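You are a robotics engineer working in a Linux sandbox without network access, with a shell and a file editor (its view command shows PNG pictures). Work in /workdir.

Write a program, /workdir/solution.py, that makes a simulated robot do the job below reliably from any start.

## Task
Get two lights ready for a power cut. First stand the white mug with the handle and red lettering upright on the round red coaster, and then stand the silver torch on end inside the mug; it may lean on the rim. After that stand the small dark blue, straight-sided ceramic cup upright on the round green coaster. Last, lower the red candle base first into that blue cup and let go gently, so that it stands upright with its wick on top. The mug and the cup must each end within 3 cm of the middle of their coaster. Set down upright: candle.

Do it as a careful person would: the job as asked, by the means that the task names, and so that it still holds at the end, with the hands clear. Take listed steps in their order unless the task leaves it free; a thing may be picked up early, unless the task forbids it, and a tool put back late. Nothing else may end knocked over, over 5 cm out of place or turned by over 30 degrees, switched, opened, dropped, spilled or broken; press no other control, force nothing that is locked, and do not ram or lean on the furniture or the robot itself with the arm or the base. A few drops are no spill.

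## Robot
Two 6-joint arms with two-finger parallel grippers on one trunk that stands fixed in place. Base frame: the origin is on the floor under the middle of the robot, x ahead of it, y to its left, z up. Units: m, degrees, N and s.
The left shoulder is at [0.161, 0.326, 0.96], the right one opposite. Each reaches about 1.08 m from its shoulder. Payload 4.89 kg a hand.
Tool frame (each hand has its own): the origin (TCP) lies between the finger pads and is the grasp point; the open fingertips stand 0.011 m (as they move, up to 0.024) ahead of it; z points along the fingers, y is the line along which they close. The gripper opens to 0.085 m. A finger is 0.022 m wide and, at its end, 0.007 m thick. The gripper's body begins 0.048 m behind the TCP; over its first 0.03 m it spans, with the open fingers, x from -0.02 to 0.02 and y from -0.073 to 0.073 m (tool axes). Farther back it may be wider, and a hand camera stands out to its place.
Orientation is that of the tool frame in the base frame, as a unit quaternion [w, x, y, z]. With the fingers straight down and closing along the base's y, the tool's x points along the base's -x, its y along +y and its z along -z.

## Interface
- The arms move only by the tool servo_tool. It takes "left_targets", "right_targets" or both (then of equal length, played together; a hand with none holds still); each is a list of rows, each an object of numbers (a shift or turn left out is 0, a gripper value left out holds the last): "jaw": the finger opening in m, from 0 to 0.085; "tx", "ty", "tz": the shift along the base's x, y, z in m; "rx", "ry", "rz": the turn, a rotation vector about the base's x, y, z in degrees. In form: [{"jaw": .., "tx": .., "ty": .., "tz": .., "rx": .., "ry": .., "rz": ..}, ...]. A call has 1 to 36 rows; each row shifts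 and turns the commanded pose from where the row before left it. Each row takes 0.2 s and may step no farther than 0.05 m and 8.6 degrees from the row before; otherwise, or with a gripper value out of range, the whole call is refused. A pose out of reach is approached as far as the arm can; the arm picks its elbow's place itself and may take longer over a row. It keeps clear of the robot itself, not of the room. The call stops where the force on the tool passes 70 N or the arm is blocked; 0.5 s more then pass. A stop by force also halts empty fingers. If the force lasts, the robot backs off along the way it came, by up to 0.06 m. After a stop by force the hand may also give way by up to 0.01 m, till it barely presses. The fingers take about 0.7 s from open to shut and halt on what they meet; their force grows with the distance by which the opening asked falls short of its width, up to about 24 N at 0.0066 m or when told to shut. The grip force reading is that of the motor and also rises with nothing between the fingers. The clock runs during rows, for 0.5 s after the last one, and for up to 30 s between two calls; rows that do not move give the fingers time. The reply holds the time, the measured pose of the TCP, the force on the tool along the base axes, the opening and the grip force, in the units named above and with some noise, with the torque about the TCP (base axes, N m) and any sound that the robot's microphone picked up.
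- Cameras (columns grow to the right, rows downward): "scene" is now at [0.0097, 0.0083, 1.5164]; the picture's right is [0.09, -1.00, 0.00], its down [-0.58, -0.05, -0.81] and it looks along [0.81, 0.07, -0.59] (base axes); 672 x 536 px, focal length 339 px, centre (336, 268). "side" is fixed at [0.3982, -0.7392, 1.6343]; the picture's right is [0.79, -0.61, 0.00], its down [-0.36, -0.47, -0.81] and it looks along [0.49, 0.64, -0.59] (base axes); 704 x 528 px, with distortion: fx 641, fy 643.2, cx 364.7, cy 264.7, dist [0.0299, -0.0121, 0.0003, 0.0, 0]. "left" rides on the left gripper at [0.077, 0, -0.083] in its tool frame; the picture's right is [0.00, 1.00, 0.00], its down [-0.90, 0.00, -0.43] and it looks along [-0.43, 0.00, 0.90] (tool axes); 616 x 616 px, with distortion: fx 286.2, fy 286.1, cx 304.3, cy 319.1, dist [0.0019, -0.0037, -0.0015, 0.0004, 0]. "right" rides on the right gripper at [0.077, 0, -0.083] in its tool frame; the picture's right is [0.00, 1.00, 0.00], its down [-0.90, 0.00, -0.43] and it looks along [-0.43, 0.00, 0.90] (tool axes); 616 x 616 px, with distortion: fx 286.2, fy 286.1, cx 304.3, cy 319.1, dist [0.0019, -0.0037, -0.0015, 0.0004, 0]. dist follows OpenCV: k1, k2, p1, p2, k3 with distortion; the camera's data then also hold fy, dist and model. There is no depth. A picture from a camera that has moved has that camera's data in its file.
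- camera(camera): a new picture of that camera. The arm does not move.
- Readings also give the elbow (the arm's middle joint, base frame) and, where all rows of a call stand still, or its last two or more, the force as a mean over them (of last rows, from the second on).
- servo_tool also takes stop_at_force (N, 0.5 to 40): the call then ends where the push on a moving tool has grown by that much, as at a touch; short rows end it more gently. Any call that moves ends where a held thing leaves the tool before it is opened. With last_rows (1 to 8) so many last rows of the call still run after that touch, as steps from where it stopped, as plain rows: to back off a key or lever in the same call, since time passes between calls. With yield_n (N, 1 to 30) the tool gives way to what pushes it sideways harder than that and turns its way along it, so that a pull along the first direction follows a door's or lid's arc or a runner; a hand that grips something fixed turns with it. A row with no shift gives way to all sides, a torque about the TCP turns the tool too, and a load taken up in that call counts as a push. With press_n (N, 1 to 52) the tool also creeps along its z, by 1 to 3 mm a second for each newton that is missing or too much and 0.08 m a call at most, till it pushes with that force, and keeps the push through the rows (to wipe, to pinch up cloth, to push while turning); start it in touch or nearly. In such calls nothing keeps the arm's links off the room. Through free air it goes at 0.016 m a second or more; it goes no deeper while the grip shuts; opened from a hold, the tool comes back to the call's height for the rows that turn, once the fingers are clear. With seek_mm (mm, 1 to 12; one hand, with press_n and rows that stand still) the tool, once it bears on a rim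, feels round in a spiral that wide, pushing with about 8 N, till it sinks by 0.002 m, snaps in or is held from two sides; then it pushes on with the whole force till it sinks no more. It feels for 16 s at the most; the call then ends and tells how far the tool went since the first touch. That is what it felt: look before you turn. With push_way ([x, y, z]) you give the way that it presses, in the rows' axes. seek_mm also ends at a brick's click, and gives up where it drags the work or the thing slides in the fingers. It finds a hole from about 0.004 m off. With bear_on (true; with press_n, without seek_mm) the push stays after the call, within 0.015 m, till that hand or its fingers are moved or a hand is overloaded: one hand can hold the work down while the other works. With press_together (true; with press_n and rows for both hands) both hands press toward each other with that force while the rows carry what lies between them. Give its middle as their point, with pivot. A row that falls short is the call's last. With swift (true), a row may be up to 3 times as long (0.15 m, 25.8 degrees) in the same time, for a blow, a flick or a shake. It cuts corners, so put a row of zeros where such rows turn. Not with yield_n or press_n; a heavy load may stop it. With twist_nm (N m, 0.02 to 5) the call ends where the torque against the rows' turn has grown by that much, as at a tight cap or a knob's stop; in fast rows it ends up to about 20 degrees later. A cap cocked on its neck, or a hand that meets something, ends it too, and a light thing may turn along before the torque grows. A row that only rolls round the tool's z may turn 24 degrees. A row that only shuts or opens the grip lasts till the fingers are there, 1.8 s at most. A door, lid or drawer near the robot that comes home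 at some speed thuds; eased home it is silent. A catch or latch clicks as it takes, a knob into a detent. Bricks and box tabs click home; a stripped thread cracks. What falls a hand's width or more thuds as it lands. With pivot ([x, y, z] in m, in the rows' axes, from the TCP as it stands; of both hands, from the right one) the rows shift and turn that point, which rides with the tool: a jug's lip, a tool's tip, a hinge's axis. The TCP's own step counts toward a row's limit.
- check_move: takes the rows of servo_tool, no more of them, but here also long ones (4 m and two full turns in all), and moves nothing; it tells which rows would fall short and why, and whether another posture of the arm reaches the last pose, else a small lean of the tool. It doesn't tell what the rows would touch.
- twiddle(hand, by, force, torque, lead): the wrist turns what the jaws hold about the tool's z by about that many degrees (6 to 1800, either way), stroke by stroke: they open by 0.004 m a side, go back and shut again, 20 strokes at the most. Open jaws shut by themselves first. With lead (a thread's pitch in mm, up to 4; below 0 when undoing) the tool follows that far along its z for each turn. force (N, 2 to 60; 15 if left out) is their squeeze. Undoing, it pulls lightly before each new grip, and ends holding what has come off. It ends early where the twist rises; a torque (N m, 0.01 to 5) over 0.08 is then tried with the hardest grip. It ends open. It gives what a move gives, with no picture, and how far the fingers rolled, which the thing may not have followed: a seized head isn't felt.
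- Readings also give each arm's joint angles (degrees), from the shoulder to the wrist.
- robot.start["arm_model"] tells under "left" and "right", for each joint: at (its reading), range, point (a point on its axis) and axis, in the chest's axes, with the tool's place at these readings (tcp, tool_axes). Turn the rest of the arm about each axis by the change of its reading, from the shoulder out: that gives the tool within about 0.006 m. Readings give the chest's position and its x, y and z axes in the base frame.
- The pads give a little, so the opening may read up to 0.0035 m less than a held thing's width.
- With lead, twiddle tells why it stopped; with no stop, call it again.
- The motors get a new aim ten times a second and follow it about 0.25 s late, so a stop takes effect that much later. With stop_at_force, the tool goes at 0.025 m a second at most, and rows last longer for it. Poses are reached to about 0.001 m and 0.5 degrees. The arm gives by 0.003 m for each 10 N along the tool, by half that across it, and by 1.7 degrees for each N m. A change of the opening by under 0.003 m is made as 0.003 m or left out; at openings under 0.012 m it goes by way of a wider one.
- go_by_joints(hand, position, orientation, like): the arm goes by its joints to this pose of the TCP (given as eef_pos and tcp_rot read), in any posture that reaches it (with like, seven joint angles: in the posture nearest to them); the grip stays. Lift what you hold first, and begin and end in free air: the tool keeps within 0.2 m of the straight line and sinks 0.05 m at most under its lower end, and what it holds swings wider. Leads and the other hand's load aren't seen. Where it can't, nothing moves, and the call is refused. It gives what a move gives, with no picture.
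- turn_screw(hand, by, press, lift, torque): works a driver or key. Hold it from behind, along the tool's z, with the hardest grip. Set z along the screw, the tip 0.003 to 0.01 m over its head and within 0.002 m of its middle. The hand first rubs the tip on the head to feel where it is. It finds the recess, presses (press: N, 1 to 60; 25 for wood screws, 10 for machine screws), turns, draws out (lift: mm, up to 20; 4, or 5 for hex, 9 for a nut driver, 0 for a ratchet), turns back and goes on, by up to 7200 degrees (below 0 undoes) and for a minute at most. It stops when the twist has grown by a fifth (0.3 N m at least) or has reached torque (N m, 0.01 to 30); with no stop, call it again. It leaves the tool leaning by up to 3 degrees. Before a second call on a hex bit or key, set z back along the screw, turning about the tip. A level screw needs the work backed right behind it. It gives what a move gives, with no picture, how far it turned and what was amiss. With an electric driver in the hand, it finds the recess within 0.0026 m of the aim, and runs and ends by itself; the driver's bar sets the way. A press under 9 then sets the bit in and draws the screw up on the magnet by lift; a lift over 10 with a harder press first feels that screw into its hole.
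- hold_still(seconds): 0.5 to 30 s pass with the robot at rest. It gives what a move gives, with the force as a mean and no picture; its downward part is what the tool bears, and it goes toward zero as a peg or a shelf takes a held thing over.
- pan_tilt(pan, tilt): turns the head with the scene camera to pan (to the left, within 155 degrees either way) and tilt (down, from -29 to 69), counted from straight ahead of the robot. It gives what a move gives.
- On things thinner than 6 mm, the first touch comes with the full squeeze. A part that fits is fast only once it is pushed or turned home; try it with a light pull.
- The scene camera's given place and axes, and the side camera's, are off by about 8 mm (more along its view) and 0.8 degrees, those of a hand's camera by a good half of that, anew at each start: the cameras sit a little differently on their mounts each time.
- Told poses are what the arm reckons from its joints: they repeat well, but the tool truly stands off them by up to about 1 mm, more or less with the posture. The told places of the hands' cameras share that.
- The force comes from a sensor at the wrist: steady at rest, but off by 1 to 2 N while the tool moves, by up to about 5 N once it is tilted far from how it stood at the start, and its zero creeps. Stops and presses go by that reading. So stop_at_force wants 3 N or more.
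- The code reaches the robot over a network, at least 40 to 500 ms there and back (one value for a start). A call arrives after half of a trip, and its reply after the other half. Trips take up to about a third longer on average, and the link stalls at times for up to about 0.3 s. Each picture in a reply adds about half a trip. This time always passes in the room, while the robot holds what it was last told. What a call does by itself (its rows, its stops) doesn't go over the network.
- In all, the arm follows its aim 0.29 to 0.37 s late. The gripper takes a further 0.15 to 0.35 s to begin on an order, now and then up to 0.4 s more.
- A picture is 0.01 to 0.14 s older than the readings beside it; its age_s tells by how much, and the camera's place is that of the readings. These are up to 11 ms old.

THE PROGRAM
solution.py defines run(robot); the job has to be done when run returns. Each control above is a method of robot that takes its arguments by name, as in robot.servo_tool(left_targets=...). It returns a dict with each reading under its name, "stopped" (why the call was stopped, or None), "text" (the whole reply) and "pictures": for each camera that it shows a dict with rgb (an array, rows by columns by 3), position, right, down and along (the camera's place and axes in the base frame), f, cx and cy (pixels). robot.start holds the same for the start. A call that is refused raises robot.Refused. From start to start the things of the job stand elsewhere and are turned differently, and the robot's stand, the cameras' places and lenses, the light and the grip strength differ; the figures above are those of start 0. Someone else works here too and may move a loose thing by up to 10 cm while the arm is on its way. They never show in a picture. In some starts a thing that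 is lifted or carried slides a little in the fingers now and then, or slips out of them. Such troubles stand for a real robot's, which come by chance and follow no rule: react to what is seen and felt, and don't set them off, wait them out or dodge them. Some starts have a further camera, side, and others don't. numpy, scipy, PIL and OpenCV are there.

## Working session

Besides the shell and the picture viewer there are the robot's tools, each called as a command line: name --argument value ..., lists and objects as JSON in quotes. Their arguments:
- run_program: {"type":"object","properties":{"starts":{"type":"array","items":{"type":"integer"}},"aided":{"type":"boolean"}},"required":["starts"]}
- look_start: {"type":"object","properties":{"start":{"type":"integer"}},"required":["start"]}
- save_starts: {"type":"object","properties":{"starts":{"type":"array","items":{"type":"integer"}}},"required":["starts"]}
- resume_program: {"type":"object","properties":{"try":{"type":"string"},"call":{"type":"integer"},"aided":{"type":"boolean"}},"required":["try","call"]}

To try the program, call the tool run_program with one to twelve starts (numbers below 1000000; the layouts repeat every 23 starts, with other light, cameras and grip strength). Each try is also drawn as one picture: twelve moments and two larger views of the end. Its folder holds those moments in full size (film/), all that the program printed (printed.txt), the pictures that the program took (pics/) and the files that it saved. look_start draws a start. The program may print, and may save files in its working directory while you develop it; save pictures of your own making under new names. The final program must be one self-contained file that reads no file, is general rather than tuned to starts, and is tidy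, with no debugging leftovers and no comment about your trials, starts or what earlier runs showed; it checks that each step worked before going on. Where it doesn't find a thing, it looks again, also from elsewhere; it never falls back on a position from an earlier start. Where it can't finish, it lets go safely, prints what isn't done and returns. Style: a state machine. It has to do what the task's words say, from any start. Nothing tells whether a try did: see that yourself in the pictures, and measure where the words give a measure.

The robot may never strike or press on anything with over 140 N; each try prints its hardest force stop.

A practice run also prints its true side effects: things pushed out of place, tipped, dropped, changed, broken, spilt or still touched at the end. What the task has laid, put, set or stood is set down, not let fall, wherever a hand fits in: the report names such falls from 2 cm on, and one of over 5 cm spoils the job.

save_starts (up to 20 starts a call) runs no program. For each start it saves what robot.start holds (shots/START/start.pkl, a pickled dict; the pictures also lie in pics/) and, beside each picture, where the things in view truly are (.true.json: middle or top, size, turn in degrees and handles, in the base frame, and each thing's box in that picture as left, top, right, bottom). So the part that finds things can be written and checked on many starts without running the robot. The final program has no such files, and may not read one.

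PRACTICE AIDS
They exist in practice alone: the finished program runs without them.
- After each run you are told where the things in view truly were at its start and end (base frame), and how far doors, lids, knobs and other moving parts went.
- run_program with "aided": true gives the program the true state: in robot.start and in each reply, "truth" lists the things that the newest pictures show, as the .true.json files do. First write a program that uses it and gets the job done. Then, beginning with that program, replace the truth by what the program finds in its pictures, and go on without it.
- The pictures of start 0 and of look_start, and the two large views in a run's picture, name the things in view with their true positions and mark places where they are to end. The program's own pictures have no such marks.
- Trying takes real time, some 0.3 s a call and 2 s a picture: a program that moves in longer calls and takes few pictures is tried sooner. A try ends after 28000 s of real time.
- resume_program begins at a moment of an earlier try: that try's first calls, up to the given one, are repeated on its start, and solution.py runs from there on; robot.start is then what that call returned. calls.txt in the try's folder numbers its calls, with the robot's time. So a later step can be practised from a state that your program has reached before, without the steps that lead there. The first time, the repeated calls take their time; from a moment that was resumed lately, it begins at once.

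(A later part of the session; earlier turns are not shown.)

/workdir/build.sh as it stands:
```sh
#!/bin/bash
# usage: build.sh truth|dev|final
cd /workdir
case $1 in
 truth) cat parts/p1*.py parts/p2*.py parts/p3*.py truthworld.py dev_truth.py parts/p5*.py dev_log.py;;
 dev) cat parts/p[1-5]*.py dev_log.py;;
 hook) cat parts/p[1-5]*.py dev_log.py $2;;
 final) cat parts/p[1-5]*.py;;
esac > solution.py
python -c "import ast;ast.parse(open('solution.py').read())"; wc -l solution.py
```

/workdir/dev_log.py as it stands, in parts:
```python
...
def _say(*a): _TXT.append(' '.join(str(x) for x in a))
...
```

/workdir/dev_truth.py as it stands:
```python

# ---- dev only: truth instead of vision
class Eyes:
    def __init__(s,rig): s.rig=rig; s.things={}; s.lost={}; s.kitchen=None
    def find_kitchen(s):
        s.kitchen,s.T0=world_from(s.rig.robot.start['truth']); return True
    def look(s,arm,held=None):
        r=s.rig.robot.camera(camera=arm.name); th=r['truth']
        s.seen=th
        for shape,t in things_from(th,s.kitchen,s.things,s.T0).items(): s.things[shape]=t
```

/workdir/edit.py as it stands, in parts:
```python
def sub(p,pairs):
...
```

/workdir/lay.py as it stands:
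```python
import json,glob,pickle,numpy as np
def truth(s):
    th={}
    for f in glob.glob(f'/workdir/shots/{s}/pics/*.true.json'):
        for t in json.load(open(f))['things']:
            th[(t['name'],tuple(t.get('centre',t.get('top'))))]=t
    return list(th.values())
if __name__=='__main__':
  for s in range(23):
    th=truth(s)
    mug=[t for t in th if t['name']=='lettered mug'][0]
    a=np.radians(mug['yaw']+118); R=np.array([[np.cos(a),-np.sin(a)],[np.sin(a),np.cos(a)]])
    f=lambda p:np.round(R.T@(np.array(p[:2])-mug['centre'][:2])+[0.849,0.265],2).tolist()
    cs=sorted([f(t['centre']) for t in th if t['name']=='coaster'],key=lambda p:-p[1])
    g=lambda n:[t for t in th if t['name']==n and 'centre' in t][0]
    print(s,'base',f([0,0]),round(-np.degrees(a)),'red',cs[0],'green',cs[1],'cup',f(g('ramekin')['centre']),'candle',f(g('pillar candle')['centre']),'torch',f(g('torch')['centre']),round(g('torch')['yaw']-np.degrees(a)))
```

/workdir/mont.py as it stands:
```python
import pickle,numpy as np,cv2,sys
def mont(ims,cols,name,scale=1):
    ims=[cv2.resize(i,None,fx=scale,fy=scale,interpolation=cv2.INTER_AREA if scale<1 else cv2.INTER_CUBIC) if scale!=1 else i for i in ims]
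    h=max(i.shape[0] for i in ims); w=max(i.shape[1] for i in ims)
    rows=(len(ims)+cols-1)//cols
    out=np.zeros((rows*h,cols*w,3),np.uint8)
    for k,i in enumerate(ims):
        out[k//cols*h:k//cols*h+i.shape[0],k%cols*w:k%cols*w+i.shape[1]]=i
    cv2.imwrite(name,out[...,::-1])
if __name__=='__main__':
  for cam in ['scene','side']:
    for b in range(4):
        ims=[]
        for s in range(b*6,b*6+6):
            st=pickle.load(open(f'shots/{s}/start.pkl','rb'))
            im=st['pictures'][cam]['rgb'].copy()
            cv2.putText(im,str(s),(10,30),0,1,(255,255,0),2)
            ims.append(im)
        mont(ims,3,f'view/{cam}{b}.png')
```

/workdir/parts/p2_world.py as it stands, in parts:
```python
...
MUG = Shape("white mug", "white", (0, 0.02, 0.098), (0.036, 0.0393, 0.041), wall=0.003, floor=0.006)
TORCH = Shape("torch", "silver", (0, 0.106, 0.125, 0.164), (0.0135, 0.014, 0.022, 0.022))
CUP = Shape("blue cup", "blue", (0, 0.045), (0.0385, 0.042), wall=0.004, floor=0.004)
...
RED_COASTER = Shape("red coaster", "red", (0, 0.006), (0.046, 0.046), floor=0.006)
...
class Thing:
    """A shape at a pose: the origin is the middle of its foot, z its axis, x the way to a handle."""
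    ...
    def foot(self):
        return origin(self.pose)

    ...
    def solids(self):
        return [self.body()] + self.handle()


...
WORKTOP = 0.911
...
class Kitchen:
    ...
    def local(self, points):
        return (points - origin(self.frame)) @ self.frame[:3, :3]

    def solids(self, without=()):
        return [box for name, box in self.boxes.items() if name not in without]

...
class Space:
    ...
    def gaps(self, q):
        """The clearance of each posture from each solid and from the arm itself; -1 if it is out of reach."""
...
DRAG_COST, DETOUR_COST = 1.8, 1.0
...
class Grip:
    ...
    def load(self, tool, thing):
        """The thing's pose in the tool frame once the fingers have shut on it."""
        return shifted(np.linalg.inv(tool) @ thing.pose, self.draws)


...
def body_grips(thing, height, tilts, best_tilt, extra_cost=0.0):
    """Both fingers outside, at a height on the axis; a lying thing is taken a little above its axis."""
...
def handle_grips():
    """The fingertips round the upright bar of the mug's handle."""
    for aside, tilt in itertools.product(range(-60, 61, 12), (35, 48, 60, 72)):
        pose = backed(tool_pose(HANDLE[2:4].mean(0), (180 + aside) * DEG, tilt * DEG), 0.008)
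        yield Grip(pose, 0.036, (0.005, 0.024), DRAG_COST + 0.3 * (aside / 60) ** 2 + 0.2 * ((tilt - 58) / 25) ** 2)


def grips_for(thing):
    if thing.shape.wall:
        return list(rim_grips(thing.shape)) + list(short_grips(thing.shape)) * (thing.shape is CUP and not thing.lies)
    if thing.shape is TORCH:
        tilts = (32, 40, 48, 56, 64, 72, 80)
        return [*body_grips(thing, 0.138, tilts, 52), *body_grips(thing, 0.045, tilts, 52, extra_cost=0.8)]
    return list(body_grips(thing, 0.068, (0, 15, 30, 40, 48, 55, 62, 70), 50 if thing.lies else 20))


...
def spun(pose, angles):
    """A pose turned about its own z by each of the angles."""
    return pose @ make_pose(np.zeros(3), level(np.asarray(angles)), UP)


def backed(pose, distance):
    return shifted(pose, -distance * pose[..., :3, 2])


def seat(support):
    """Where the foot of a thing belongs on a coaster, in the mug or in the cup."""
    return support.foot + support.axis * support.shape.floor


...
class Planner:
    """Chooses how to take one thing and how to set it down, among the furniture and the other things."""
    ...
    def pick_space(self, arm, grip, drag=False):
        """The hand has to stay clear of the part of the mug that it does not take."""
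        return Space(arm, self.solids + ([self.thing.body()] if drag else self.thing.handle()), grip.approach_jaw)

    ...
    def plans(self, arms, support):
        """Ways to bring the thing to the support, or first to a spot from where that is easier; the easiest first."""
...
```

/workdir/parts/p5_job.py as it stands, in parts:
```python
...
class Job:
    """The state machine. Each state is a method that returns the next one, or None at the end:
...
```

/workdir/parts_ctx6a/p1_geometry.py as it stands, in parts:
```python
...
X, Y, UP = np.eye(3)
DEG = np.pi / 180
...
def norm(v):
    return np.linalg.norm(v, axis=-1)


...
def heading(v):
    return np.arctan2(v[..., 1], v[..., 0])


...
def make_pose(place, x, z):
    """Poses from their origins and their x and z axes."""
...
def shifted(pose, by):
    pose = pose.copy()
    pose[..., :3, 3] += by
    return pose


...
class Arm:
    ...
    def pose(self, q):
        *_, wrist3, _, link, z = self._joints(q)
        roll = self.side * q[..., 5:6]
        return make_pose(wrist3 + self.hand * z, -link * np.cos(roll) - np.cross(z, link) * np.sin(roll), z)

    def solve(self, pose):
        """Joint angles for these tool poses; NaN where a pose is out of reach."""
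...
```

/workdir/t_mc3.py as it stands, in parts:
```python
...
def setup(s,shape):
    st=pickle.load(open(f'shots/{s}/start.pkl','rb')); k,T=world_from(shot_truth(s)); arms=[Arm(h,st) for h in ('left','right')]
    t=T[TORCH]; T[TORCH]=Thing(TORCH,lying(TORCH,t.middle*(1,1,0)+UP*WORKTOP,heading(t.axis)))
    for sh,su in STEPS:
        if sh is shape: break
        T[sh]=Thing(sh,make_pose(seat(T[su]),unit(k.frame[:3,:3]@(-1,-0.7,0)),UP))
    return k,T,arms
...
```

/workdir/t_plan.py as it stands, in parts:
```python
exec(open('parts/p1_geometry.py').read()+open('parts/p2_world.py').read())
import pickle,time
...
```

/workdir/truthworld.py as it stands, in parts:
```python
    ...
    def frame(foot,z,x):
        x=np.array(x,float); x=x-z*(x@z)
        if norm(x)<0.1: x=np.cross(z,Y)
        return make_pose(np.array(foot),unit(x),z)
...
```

resume_program --try "runs/014_start103" --call 73 --aided true

```text
start 103: the program crashed; ended at 236 s after 0 calls; force stops 0; side effects: none; picture: runs/015_start103/film.png
truly, at the start (base frame, m): lettered mug middle [0.799, 0.615, 0.998], turned -118.0 degrees; coaster middle [0.894, 0.204, 0.913], turned -99.0 degrees; torch middle [0.671, 0.165, 0.932], turned 37.0 degrees; white mug top [0.808, 0.632, 0.955], turned -118.0 degrees; ramekin middle [1.02, -0.021, 0.933], turned -142.0 degrees; coaster middle [0.841, 0.06, 0.913], turned -170.0 degrees; pillar candle middle [0.63, 0.041, 0.955], turned 135.0 degrees; ramekin top [1.02, -0.021, 0.914], turned -142.0 degrees
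truly, at the end (base frame, m): lettered mug middle [0.881, 0.19, 0.965], turned -138.0 degrees; coaster middle [0.894, 0.204, 0.913], turned -99.0 degrees; torch middle [0.894, 0.204, 1.005], turned -20.0 degrees; white mug top [0.894, 0.203, 0.922], turned -138.0 degrees; ramekin middle [1.073, -0.007, 0.933], turned -142.0 degrees; coaster middle [0.841, 0.06, 0.913], turned -170.0 degrees; pillar candle middle [0.63, 0.041, 0.955], turned 135.0 degrees; ramekin top [1.073, -0.007, 0.914], turned -142.0 degrees; tall beaker middle [1.115, 0.109, 1.039], turned -90.0 degrees; tall beaker middle [1.115, 0.109, 0.985], turned -90.0 degrees; coffee spoon middle [1.102, 0.239, 0.978], turned 64.0 degrees; coffee spoon middle [1.148, 0.213, 0.978], turned -116.0 degrees; sink window middle [1.081, -0.091, 1.498], turned to 11.5 degrees (shut 0.0, open 12.0); straw pot middle [1.125, 0.226, 0.95], turned -90.0 degrees; coffee spoon middle [1.124, 0.297, 0.977], turned -90.0 degrees; spoon pot middle [1.108, 0.297, 0.96], turned -90.0 degrees
truly, parts that move: steam knob turns from 0 (shut) to 90 (open) degrees: 0 at the start, 0 to 0 on the way, 0 at the end; coffee strength dial turns from 0 (shut) to 180 (open) degrees: 90 at the start, 90 to 90 on the way, 90 at the end; coffee machine rinse key slides from 0 (shut) to 3 (open) mm: -0 at the start, -0 to -0 on the way, -0 at the end; coffee machine power key slides from 0 (shut) to 3 (open) mm: -0 at the start, -0 to -0 on the way, -0 at the end; coffee machine espresso key slides from 0 (shut) to 3 (open) mm: -0 at the start, -0 to -0 on the way, -0 at the end; bean hopper lid turns from 0 (shut) to 88 (open) degrees: -0 at the start, -0 to -0 on the way, -0 at the end; fridge door turns from 0 (shut) to 110 (open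) degrees: 0 at the start, 0 to 0 on the way, 0 at the end; tap spout turns from -15 (shut) to 80 (open) degrees: 0 at the start, 0 to 0 on the way, 0 at the end
 line 203, in _run_module_as_main
  File "<frozen runpy>", line 88, in _run_code
          ~~~~~~~~~~~~~~^^^^^^^^^^^^^^^
  File "<frozen runpy>", line 294, in run_path
  File "<frozen runpy>", line 98, in _run_module_code
  File "<frozen runpy>", line 88, in _run_code
  File "solution.py", line 1764, in <module>
    _AM={"left": {"at": [-12.48, -0.94, 0.0, 86.22, 85.38, 90.01, -12.44], "range": [[-170.0, 170.0], [-95.0, 112.0], [0.0, 0.0], [2.0, 164.0], [-66.0, 273.0], [-170.0, 170.0], [-175.0, 175.0]], "point": [[0.06, 0.42, 0.0], [0.0898, 0.2853, 0.0], [0.0898, 0.2853, 0.0], [0.0547, 0.4117, 0.4249], [0.4362, 0.4961, 0.4572], [0.4636, 0.3721, 0.4572], [0.5614, 0.3937, 0.3573]], "axis": [[0.0, 0.0, -1.0], [-0.2161, 0.9764, 0.0], [0.0, 0.0, 0.0], [-0.2161, 0.9764, 0.0], [0.2161, -0.9764, 0.0], [0.9764, 0.2161, 0.0016], [-0.0015, -0.0004, 1.0]], "slides": [false, false, false, false, false, false, false], "tcp": [0.5616, 0.3938, 0.2153], "tool_axes": [[-1.0, -0.0006, -0.0015], [-0.0006, 1.0, 0.0004], [0.0015, 0.0004, -1.0]]}, "right": {"at": [28.25, 6.62, 0.0, 78.77, 85.51, 89.92, 28.28], "range": [[-170.0, 170.0], [-95.0, 112.0], [0.0, 0.0], [2.0, 164.0], [-66.0, 273.0], [-170.0, 170.0], [-175.0, 175.0]], "point": [[0.06, -0.42, 0.0], [-0.0053, -0.2984, 0.0], [-0.0053, -0.2984, 0.0], [0.0998, -0.3907, 0.4222], [0.444, -0.2057, 0.4537], [0.3839, -0.0938, 0.4537], [0.4721, -0.0463, 0.3539]], "axis": [[0.0, 0.0, 1.0], [-0.4734, 0.8809, 0.0], [0.0, 0.0, 0.0], [-0.4734, 0.8809, 0.0], [0.4734, -0.8809, 0.0], [-0.8809, -0.4734, -0.0022], [0.0012, 0.0023, -1.0]], "slides": [false, false, false, false, false, false, false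], "tcp": [0.4723, -0.0459, 0.2119], "tool_axes": [[-1.0, 0.0004, -0.0012], [0.0004, 1.0, 0.0023], [0.0012, 0.0023, -1.0]]}}
                                                                                                                                                                                                                                                                                                                                                                                                                                                                                                                                                                          ^^^^^
NameError: name 'false' is not defined. Did you mean: 'False'?
```

```bash
cd /workdir && sed -i 's/false/False/g' hook_resume.py && ./build.sh hook hook_resume.py
```

```text
1769 solution.py
```

resume_program --try "runs/014_start103" --call 73 --aided true

```text
start 103: the program ran to its end; ended at 357 s after 28 calls; force stops 0; side effects: none; picture: runs/016_start103/film.png
truly, at the start (base frame, m): lettered mug middle [0.799, 0.615, 0.998], turned -118.0 degrees; coaster middle [0.894, 0.204, 0.913], turned -99.0 degrees; torch middle [0.671, 0.165, 0.932], turned 37.0 degrees; white mug top [0.808, 0.632, 0.955], turned -118.0 degrees; ramekin middle [1.02, -0.021, 0.933], turned -142.0 degrees; coaster middle [0.841, 0.06, 0.913], turned -170.0 degrees; pillar candle middle [0.63, 0.041, 0.955], turned 135.0 degrees; ramekin top [1.02, -0.021, 0.914], turned -142.0 degrees
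truly, at the end (base frame, m): lettered mug middle [0.881, 0.19, 0.965], turned -138.0 degrees; coaster middle [0.894, 0.204, 0.913], turned -99.0 degrees; torch middle [0.894, 0.204, 1.005], turned -20.0 degrees; white mug top [0.894, 0.203, 0.922], turned -138.0 degrees; ramekin middle [1.073, -0.007, 0.933], turned -142.0 degrees; coaster middle [0.841, 0.06, 0.913], turned -170.0 degrees; pillar candle middle [0.63, 0.041, 0.955], turned 135.0 degrees; ramekin top [1.073, -0.007, 0.914], turned -142.0 degrees; coffee strength dial middle [0.845, 0.632, 1.17], turned to 90.0 degrees (shut 0.0, open 180.0); coffee machine rinse key middle [0.857, 0.577, 1.207], slid to -0.0 (shut 0.0, open 0.003); coffee machine power key middle [0.857, 0.69, 1.207], slid to -0.0 (shut 0.0, open 0.003); steam knob middle [0.845, 0.547, 1.15], turned to 0.0 degrees (shut 0.0, open 90.0); coffee machine middle [0.925, 0.608, 1.077], turned -90.0 degrees; dregs box middle [0.948, 0.549, 0.995], turned -90.0 degrees; bean hopper lid middle [1.051, 0.672, 1.25], turned to -0.0 degrees (shut 0.0, open 88.0); coffee machine water tank middle [1.052, 0.549, 1.075], turned -90.0 degrees
truly, parts that move: sink window turns from 0 (shut) to 12 (open) degrees: 11.5 at the start, 11.5 to 11.5 on the way, 11.5 at the end; coffee strength dial turns from 0 (shut) to 180 (open) degrees: 90 at the start, 90 to 90 on the way, 90 at the end; bean hopper lid turns from 0 (shut) to 88 (open) degrees: -0 at the start, -0 to -0 on the way, -0 at the end; sink window handle turns from 0 (shut) to 180 (open) degrees: 0 at the start, 0 to 0 on the way, 0 at the end; coffee machine rinse key slides from 0 (shut) to 3 (open) mm: -0 at the start, -0 to -0 on the way, -0 at the end; coffee machine power key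 slides from 0 (shut) to 3 (open) mm: -0 at the start, -0 to -0 on the way, -0 at the end; coffee machine espresso key slides from 0 (shut) to 3 (open) mm: -0 at the start, -0 to -0 on the way, -0 at the end; steam knob turns from 0 (shut) to 90 (open) degrees: 0 at the start, 0 to 0 on the way, 0 at the end
['arm_model', 'chest axes', 'chest position', 'head pan, tilt', 'left_eef_pos', 'left_elbow', 'left_finger_gap', 'left_grip_force', 'left_joint angles', 'left_tcp_rot', 'left_wrist_force', 'left_wrist_torque', 'pictures', 'right_eef_pos', 'right_elbow', 'right_finger_gap', 'right_grip_force', 'right_joint angles', 'right_tcp_rot', 'right_wrist_force', 'right_wrist_torque', 'stopped', 'taken', 'text', 'time_s', 'truth']
Cannot go on: the red coaster is not to be found.
Not done: standing the white mug on the red coaster.
Not done: standing the torch in the white mug.
Not done: standing the blue cup on the green coaster.
Not done: standing the candle in the blue cup.
```

```bash
cd /workdir && cat > hook_resume.py <<'EOF'

# ---- dev only: a resumed run cannot see covered coasters
_SEED={RED_COASTER:(0.894,0.204)}
_survey=Job.survey
def _survey2(self):
    out=_survey(self)
    for sh,p in _SEED.items():
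        self.things[sh]=Thing(sh,make_pose(np.array([*p,WORKTOP]),X,UP)); self.eyes.doubts[sh]=0.002
    if MUG in self.things:
        self.things[MUG]=Thing(MUG,shifted(self.things[MUG].pose,(WORKTOP+0.006-self.things[MUG].foot[2])*UP))
        self.things[TORCH]=Thing(TORCH,make_pose(seat(self.things[MUG]),X,UP)); self.eyes.doubts[TORCH]=0.002
    return out
Job.survey=_survey2
EOF
./build.sh hook hook_resume.py; grep -v '^   #.* t[0-9]' runs/016_start103/log.txt | head -12
```

```text
1774 solution.py
SURVEY
   #6 look left2 blue cup FOUND; candle FOUND; green coaster FOUND; white mug FOUND; white mug UNSURE | bluc 0.87/0.90 canc 0.89/1.00 grec 1.04/1.00 whim 0.79/1.00
   #8 look left3  | whim 0.63/0.72
CHOOSE
SEARCH
   #10 look left4  | canc 0.87/1.00 grec 1.04/1.00 whim 0.78/1.00
CHOOSE
SEARCH
   #12 look left5  | bluc 0.93/1.00 grec 0.98/1.00 whim 0.77/1.00
CHOOSE
SEARCH
   #14 look left6  | grec 1.03/1.00 whim 0.79/1.00
```

resume_program --try "runs/014_start103" --call 73 --aided true

```text
start 103: the program ran to its end; ended at 406 s after 52 calls; force stops 0; side effects: none; picture: runs/017_start103/film.png
truly, at the start (base frame, m): lettered mug middle [0.799, 0.615, 0.998], turned -118.0 degrees; coaster middle [0.894, 0.204, 0.913], turned -99.0 degrees; torch middle [0.671, 0.165, 0.932], turned 37.0 degrees; white mug top [0.808, 0.632, 0.955], turned -118.0 degrees; ramekin middle [1.02, -0.021, 0.933], turned -142.0 degrees; coaster middle [0.841, 0.06, 0.913], turned -170.0 degrees; pillar candle middle [0.63, 0.041, 0.955], turned 135.0 degrees; ramekin top [1.02, -0.021, 0.914], turned -142.0 degrees
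truly, at the end (base frame, m): lettered mug middle [0.881, 0.19, 0.965], turned -138.0 degrees; coaster middle [0.894, 0.204, 0.913], turned -99.0 degrees; torch middle [0.894, 0.204, 1.005], turned -20.0 degrees; white mug top [0.894, 0.203, 0.922], turned -138.0 degrees; ramekin middle [0.841, 0.06, 0.938], turned -92.0 degrees; coaster middle [0.841, 0.06, 0.913], turned -171.0 degrees; pillar candle middle [0.842, 0.06, 0.965], turned 134.0 degrees; ramekin top [0.841, 0.06, 0.92], turned -92.0 degrees; sink window handle middle [1.044, 0.441, 1.382], turned to 0.0 degrees (shut 0.0, open 180.0); steam knob middle [0.845, 0.547, 1.15], turned to 0.0 degrees (shut 0.0, open 90.0); cocoa sachet middle [0.767, 0.369, 0.917], turned -115.0 degrees; cocoa sachet middle [0.683, 0.354, 0.912], turned -90.0 degrees; cocoa sachet middle [0.799, 0.402, 0.912], turned -82.0 degrees; tall beaker middle [1.115, 0.109, 1.039], turned -90.0 degrees; coffee strength dial middle [0.845, 0.632, 1.17], turned to 90.0 degrees (shut 0.0, open 180.0); coffee spoon middle [1.102, 0.239, 0.978], turned 64.0 degrees
truly, parts that move: sink window turns from 0 (shut) to 12 (open) degrees: 11.5 at the start, 11.5 to 11.5 on the way, 11.5 at the end; coffee strength dial turns from 0 (shut) to 180 (open) degrees: 90 at the start, 90 to 90 on the way, 90 at the end; bean hopper lid turns from 0 (shut) to 88 (open) degrees: -0 at the start, -0 to -0 on the way, -0 at the end; sink window handle turns from 0 (shut) to 180 (open) degrees: 0 at the start, 0 to 0 on the way, 0 at the end; coffee machine rinse key slides from 0 (shut) to 3 (open) mm: -0 at the start, -0 to -0 on the way, -0 at the end; coffee machine power key slides from 0 (shut) to 3 (open) mm: -0 at the start, -0 to -0 on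 the way, -0 at the end; coffee machine espresso key slides from 0 (shut) to 3 (open) mm: -0 at the start, -0 to -0 on the way, -0 at the end; steam knob turns from 0 (shut) to 90 (open) degrees: 0 at the start, 0 to 0 on the way, 0 at the end
```

```bash
cd /workdir
sed -n '/^APPROACH/,/^LET_GO/p' runs/017_start103/log.txt | head -48 | cut -c1-170; python3 - <<'EOF'
exec(open('ds.py').read())
L=pickle.load(open('runs/017_start103/log.pkl','rb'))['log']
for e in L:
    for t in e['truth']:
        if t['name']=='ramekin' and 'centre' in t and 'after' in e and 'blue cup' in e['after']:
            b=Thing(CUP,e['after']['blue cup']); print(e['call'],e['state'],t['centre'],t['tilt'],'err',np.round((b.middle-t['centre'])*1000,1),'lean %.0f'%(b.lean/DEG))
EOF
```

```text
APPROACH
   #9 t289 l 22 g [0.1837, 0.8836, 1.3105] F [0.5, -0.7, 0.0] gap 0.0852  
   #10 t290 r 1 jaw [0.3897, -0.6099, 1.2093] F [0.7, 0.6, 0.4] gap 0.0429  
   #11 t297 r 30 g [0.9604, -0.0358, 1.0259] F [1.5, -1.8, 2.2] gap 0.0429  
   plan blue cup right -> green coaster cost 3.77 tilt 56/56 head 0/20
CLOSE_IN
   #12 look right2  | bluc 0.94/1.00
   #13 t299 r 3 g5 [0.9634, -0.0348, 1.0228] F [1.3, -1.4, 1.6] gap 0.0429  
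   #14 t303 r 12 g5 [1.0041, -0.0357, 0.996] F [0.8, -0.4, 2.5] gap 0.0429  
CLOSE_IN
   #15 look right3  | bluc 0.92/1.00
   #16 t305 r 3 g5 [1.0039, -0.035, 0.9949] F [0.9, -0.9, 1.9] gap 0.0429  
   #17 t308 r 12 g5 [1.0445, -0.0349, 0.9676] F [1.2, -1.0, 1.7] gap 0.0429  
CLOSE_IN
   #18 look right4  | bluc 0.78/1.00
GRASP
   #19 t311 r 1 jaw [1.0441, -0.0347, 0.9689] F [-0.4, -1.2, 3.6] gap 0.0039  
LIFT
   #20 t314 r 9 g12 [1.0442, -0.0351, 0.9983] F [1.0, -1.0, 1.1] gap 0.0036  
CARRY
   #21 look right5  | bluc 0.86/0.95
   #22 t320 r 14 g [0.8429, 0.0192, 0.9992] F [2.8, 0.2, 0.5] gap 0.0036  
CARRY
   #23 look right6 white mug moved [-3.0, -1.0, 0.0] turned 0 | bluc 0.95/0.95 grec 1.05/0.69 whim 0.94/0.65 tort 0.73/0.40
LOWER
   #24 t324 r 6 g5 [0.8418, 0.0206, 0.9828] F [2.1, 0.2, 1.5] gap 0.0036  
   #25 t327 r 16 g4 [0.8424, 0.0203, 0.9749] F [2.5, -0.4, 3.2] gap 0.0036 stopped in row 9 (right hand): the force on the tool changed by as much as was a 
LET_GO
APPROACH
   #30 t344 r 27 g [0.3891, -0.6109, 1.2094] F [0.4, 0.1, 0.1] gap 0.0429  
   #31 t352 l 35 g [0.6061, 0.0485, 1.0755] F [0.4, -0.2, 0.9] gap 0.0852  
   plan candle left -> blue cup cost 0.14 tilt 15/15 head -20/-20
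CLOSE_IN
   #32 look left4  | bluc 0.89/0.86 canc 0.89/1.00 whim 0.89/0.45
   #33 t356 l 3 g5 [0.6043, 0.049, 1.0756] F [0.7, -0.8, 0.4] gap 0.0852  
   #34 t359 l 12 g5 [0.6164, 0.0439, 1.0279] F [0.3, -0.7, 1.2] gap 0.0852  
CLOSE_IN
   #35 look left5  | bluc 0.94/0.77 canc 0.92/1.00 whim 0.96/0.35
   #36 t364 l 3 g5 [0.6163, 0.0447, 1.0274] F [0.2, -0.6, 0.9] gap 0.0852  
   #37 t367 l 13 g5 [0.6283, 0.0404, 0.9786] F [0.6, -0.4, 0.9] gap 0.0852  
CLOSE_IN
   #38 look left6  | bluc 0.85/0.54 canc 0.91/1.00
GRASP
   #39 t372 l 1 jaw [0.6283, 0.0408, 0.9788] F [0.3, -0.1, 1.1] gap 0.0516  
LIFT
   #40 t375 l 8 g12 [0.6286, 0.0407, 1.0092] F [0.5, -0.5, -1.8] gap 0.0516  
CARRY
   #41 look left7  | canc 0.86/0.98 whim 0.81/0.34
6 survey [1.073, -0.007, 0.933] 0 err [-1.2 -1.3  0.5] lean 0
8 survey [1.073, -0.007, 0.933] 0 err [-1.2 -1.3  0.5] lean 0
12 close_in [1.073, -0.007, 0.933] 0 err [ 1.2 -0.1  0.5] lean 0
15 close_in [1.073, -0.007, 0.933] 0 err [-0.  -0.1  0.5] lean 0
18 close_in [1.073, -0.007, 0.933] 0 err [-0.1  0.3  0.5] lean 0
21 carry [1.056, 0.001, 0.96] 2 err [-1.3  1.   2.2] lean 2
23 carry [0.841, 0.058, 0.962] 1 err [-1.  -0.4  2.1] lean 1
29 retreat [0.841, 0.06, 0.939] 0 err [0.5 0.2 0.5] lean 0
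32 close_in [0.841, 0.06, 0.939] 0 err [-0.5  0.1  0.5] lean 0
35 close_in [0.841, 0.06, 0.939] 0 err [-1.1  0.1  0.5] lean 0
38 close_in [0.841, 0.06, 0.939] 0 err [-1.4  0.2  0.5] lean 0
41 carry [0.841, 0.06, 0.939] 0 err [-1.4  0.2  0.5] lean 0
44 carry [0.841, 0.06, 0.939] 0 err [-1.7  0.1  0.5] lean 0
50 retreat [0.841, 0.06, 0.938] 0 err [-1.8 -0.1  1.5] lean 0
52 inspect [0.841, 0.06, 0.938] 0 err [-1.9 -0.1  1.5] lean 0
```

```bash
cd /workdir && cat > t_none.py <<'EOF'
import sys; sys.argv=['x','1']
exec(open('t_mc3.py').read().split("if __name__")[0])
R=[x for x in pickle.load(open('mc3.pkl','rb')) if x[1] in 'mt' and x[3]>3]
for s,key,pose,cost,*_ in R:
    sh=MUG if key=='m' else TORCH; k,T,arms=setup(s,sh); T[sh]=Thing(sh,pose); pl=Planner(k,T,sh)
    names=list(k.boxes)+[o.shape.name for o in pl.others for _ in o.solids()]+['self','own']
    print(s,key,'cost %.1f'%cost,k.local(T[sh].middle)[:2]*1000,'dir %.0f'%(heading((pose[:3,0] if sh is MUG else pose[:3,2])@k.frame[:3,:3])/DEG),[(o.shape.name,k.local(o.foot)[:2].round(2).tolist()) for o in pl.others if norm(o.foot-T[sh].middle)<0.17])
    for arm in arms:
        res=[]
        for g in (handle_grips() if sh is MUG else grips_for(T[sh])):
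            pick=T[sh].pose@g.pose if sh is MUG else spun(pose,heading(-UP@pose[:3,:3]))@g.pose
            q=arm.solve(np.array([pick,backed(pick,0.05),backed(pick,.1)]))
            if np.isnan(q).any(): continue
            G=pl.pick_space(arm,g,sh is MUG).gaps(q).min(0); res.append((round(G.min()*1000),names[G.argmin()] if G.argmin()<len(G)-1 else 'own',round(np.arccos(-pick[2,2])/DEG),round(heading(pick[:3,2]@k.frame[:3,:3])/DEG),round(g.approach_jaw*1000)))
        print('    ',arm.name,sorted(res,reverse=True)[:4])
EOF
python3 t_none.py | sed 's/np.float64//g'
```

```text
5 t cost 3.6 [  57.6  -739.57] dir -129 [('candle', [0.07, -0.83])]
     left []
     right [(5, 'worktop', 14, -129, 62), (5, 'worktop', 14, -129, 62), (4, 'worktop', 22, -129, 62), (4, 'worktop', 22, -129, 62)]
5 t cost inf [ 109.81 -708.2 ] dir -117 [('candle', [0.07, -0.83])]
     left []
     right [(0, 'candle', 6, 63, 79), (0, 'candle', 6, 63, 79), (-6, 'candle', 22, 63, 79), (-7, 'candle', 14, 63, 79)]
5 t cost 4.0 [ 111.95 -721.28] dir -113 [('candle', [0.07, -0.83])]
     left [(5, 'worktop', 54, -113, 62), (-5, 'steam wand', 62, -113, 62), (-8, 'worktop', 54, -113, 62), (-25, 'worktop', 62, -113, 62)]
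     right [(5, 'worktop', 14, -113, 62), (5, 'worktop', 14, -113, 62), (0, 'candle', 6, 67, 79), (0, 'candle', 6, 67, 79)]
12 t cost inf [ 160.21 -684.94] dir -110 [('white mug', [0.3, -0.6]), ('red coaster', [0.3, -0.6]), ('green coaster', [0.21, -0.77]), ('candle', [0.08, -0.74])]
     left [(-16, 'steam wand', 54, -110, 62), (-16, 'steam wand', 54, -110, 62), (-22, 'steam wand', 46, -110, 62), (-22, 'steam wand', 46, -110, 62)]
     right [(-10, 'white mug', 14, -110, 62), (-10, 'white mug', 14, -110, 62), (-16, 'white mug', 22, -110, 62), (-16, 'white mug', 22, -110, 62)]
14 m cost inf [ 268.44 -211.71] dir -112 []
     left [(0, 'steam wand', 72, 8, 36), (-2, 'steam wand', 60, 8, 36), (-5, 'steam wand', 48, 8, 36), (-7, 'steam wand', 35, 8, 36)]
     right [(-8, 'steam wand', 72, 20, 36), (-11, 'steam wand', 60, 20, 36), (-13, 'steam wand', 72, 56, 36), (-13, 'steam wand', 72, 44, 36)]
18 m cost inf [ 269.7  -216.92] dir -114 []
     left [(1, 'steam wand', 72, 6, 36), (-2, 'steam wand', 60, 6, 36), (-6, 'steam wand', 48, 6, 36), (-7, 'steam wand', 72, 18, 36)]
     right [(1, 'steam wand', 72, 6, 36), (-2, 'steam wand', 60, 6, 36), (-6, 'steam wand', 48, 6, 36), (-7, 'steam wand', 72, 18, 36)]
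18 m cost inf [ 267.37 -205.49] dir -102 []
     left [(-10, 'steam wand', 72, 18, 36), (-10, 'steam wand', 60, 18, 36), (-12, 'steam wand', 72, 30, 36), (-13, 'steam wand', 72, 42, 36)]
     right [(-10, 'steam wand', 72, 18, 36), (-10, 'steam wand', 60, 18, 36), (-12, 'steam wand', 72, 30, 36), (-13, 'steam wand', 60, 30, 36)]
```

```bash
cd /workdir && python3 - <<'EOF'
exec(open('edit.py').read())
sub('parts/p2_world.py',[
('''        return [*body_grips(thing, 0.138, tilts, 52), *body_grips(thing, 0.045, tilts, 52, extra_cost=0.8)]
''','''        middle = [grip for height in (0.075, 0.09) for grip in body_grips(thing, height, (64, 80), 80, extra_cost=2)]
        return [*body_grips(thing, 0.138, tilts, 52), *body_grips(thing, 0.045, tilts, 52, extra_cost=0.8), *middle]
'''),
])
EOF
cat > t_none2.py <<'EOF'
import sys; sys.argv=['x','1']
exec(open('t_mc3.py').read().split("if __name__")[0])
for s,key,pose,cost,*_ in [x for x in pickle.load(open('mc3.pkl','rb')) if x[1] in 't' and x[3]>2.6]:
    k,T,arms=setup(s,TORCH); T[TORCH]=Thing(TORCH,pose); t0=time.time(); ps=Planner(k,T,TORCH).plans(arms,T[MUG])
    print(s,'%.1f'%cost,[(p.arm.name,'%.1f'%p.cost,'%.3f'%p.grip.pose[2,3],p.support.shape.name) for p in ps[:2]],'%.1fs'%(time.time()-t0))
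R=[x for x in pickle.load(open('mc3.pkl','rb')) if x[1] in 'm' and x[6]]
print(np.array([x[4] for x in R]).round(3).tolist())
EOF
python3 t_none2.py
cat > hook_deep.py <<'EOF'

# ---- dev only: the program first pushes the mug deep under the spout itself, to test the drag
_approach=Job.approach; _DONE=[]; _dragf=Job.drag
def _approach2(self):
    global TRAY_FRONT,DRAG_COST
    if _DONE or self.step[0] is not MUG: return _approach(self)
    keep=TRAY_FRONT,DRAG_COST; rng=np.random.default_rng(int(self.rig.robot.start['pictures']['scene']['rgb'].sum()))
    try:
        for _ in range(10):
            TRAY_FRONT=np.array([(rng.uniform(0.258,0.268),rng.uniform(-0.2,-0.125),0.039)]); DRAG_COST=-5
            ps=Planner(self.eyes.kitchen,self.things,MUG).plans(self.rig.arms,self.things[RED_COASTER])
            if ps and ps[0].drag: break
        _say('HOOK deep',TRAY_FRONT); return _approach(self)
    finally: TRAY_FRONT,DRAG_COST=keep
def _drag2(self):
    _DONE.append(1); return _dragf(self)
Job.approach=_approach2; Job.drag=_drag2
STEPS=STEPS[:1]
EOF
./build.sh hook hook_deep.py
```

```text
5 3.6 [('right', '3.6', '0.045', 'free spot'), ('right', '3.6', '0.045', 'free spot')] 1.7s
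5 inf [('right', '3.8', '0.090', 'free spot'), ('right', '3.8', '0.090', 'free spot')] 1.6s
5 4.0 [('right', '3.8', '0.090', 'free spot'), ('right', '3.8', '0.090', 'free spot')] 1.6s
12 inf [] 1.3s
18 2.6 [('right', '2.6', '0.045', 'white mug'), ('right', '2.7', '0.045', 'white mug')] 1.2s
18 2.7 [('left', '2.7', '0.045', 'white mug'), ('right', '2.8', '0.045', 'white mug')] 1.2s
18 2.7 [('right', '2.7', '0.045', 'white mug'), ('right', '2.7', '0.045', 'white mug')] 1.1s
18 2.7 [('left', '2.7', '0.045', 'white mug'), ('right', '2.8', '0.045', 'white mug')] 0.5s
[[0.268, -0.193], [0.262, -0.101], [0.258, -0.143], [0.257, -0.09], [0.267, -0.142], [0.22, -0.105], [0.266, -0.153], [0.241, -0.094], [0.261, -0.112], [0.242, -0.137], [0.266, -0.091], [0.264, -0.19], [0.259, -0.122], [0.263, -0.112], [0.267, -0.145], [0.266, -0.15], [0.265, -0.134], [0.259, -0.14], [0.268, -0.154], [0.266, -0.127], [0.269, -0.148], [0.259, -0.207], [0.259, -0.195], [0.266, -0.206], [0.262, -0.198], [0.269, -0.148], [0.261, -0.196], [0.265, -0.144], [0.265, -0.19], [0.269, -0.136], [0.265, -0.199], [0.26, -0.198], [0.264, -0.146], [0.242, -0.137], [0.245, -0.126], [0.262, -0.216], [0.264, -0.2], [0.266, -0.136], [0.263, -0.145], [0.265, -0.136], [0.259, -0.096], [0.27, -0.185], [0.259, -0.194], [0.269, -0.217], [0.263, -0.141], [0.269, -0.087]]
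1780 solution.py
```

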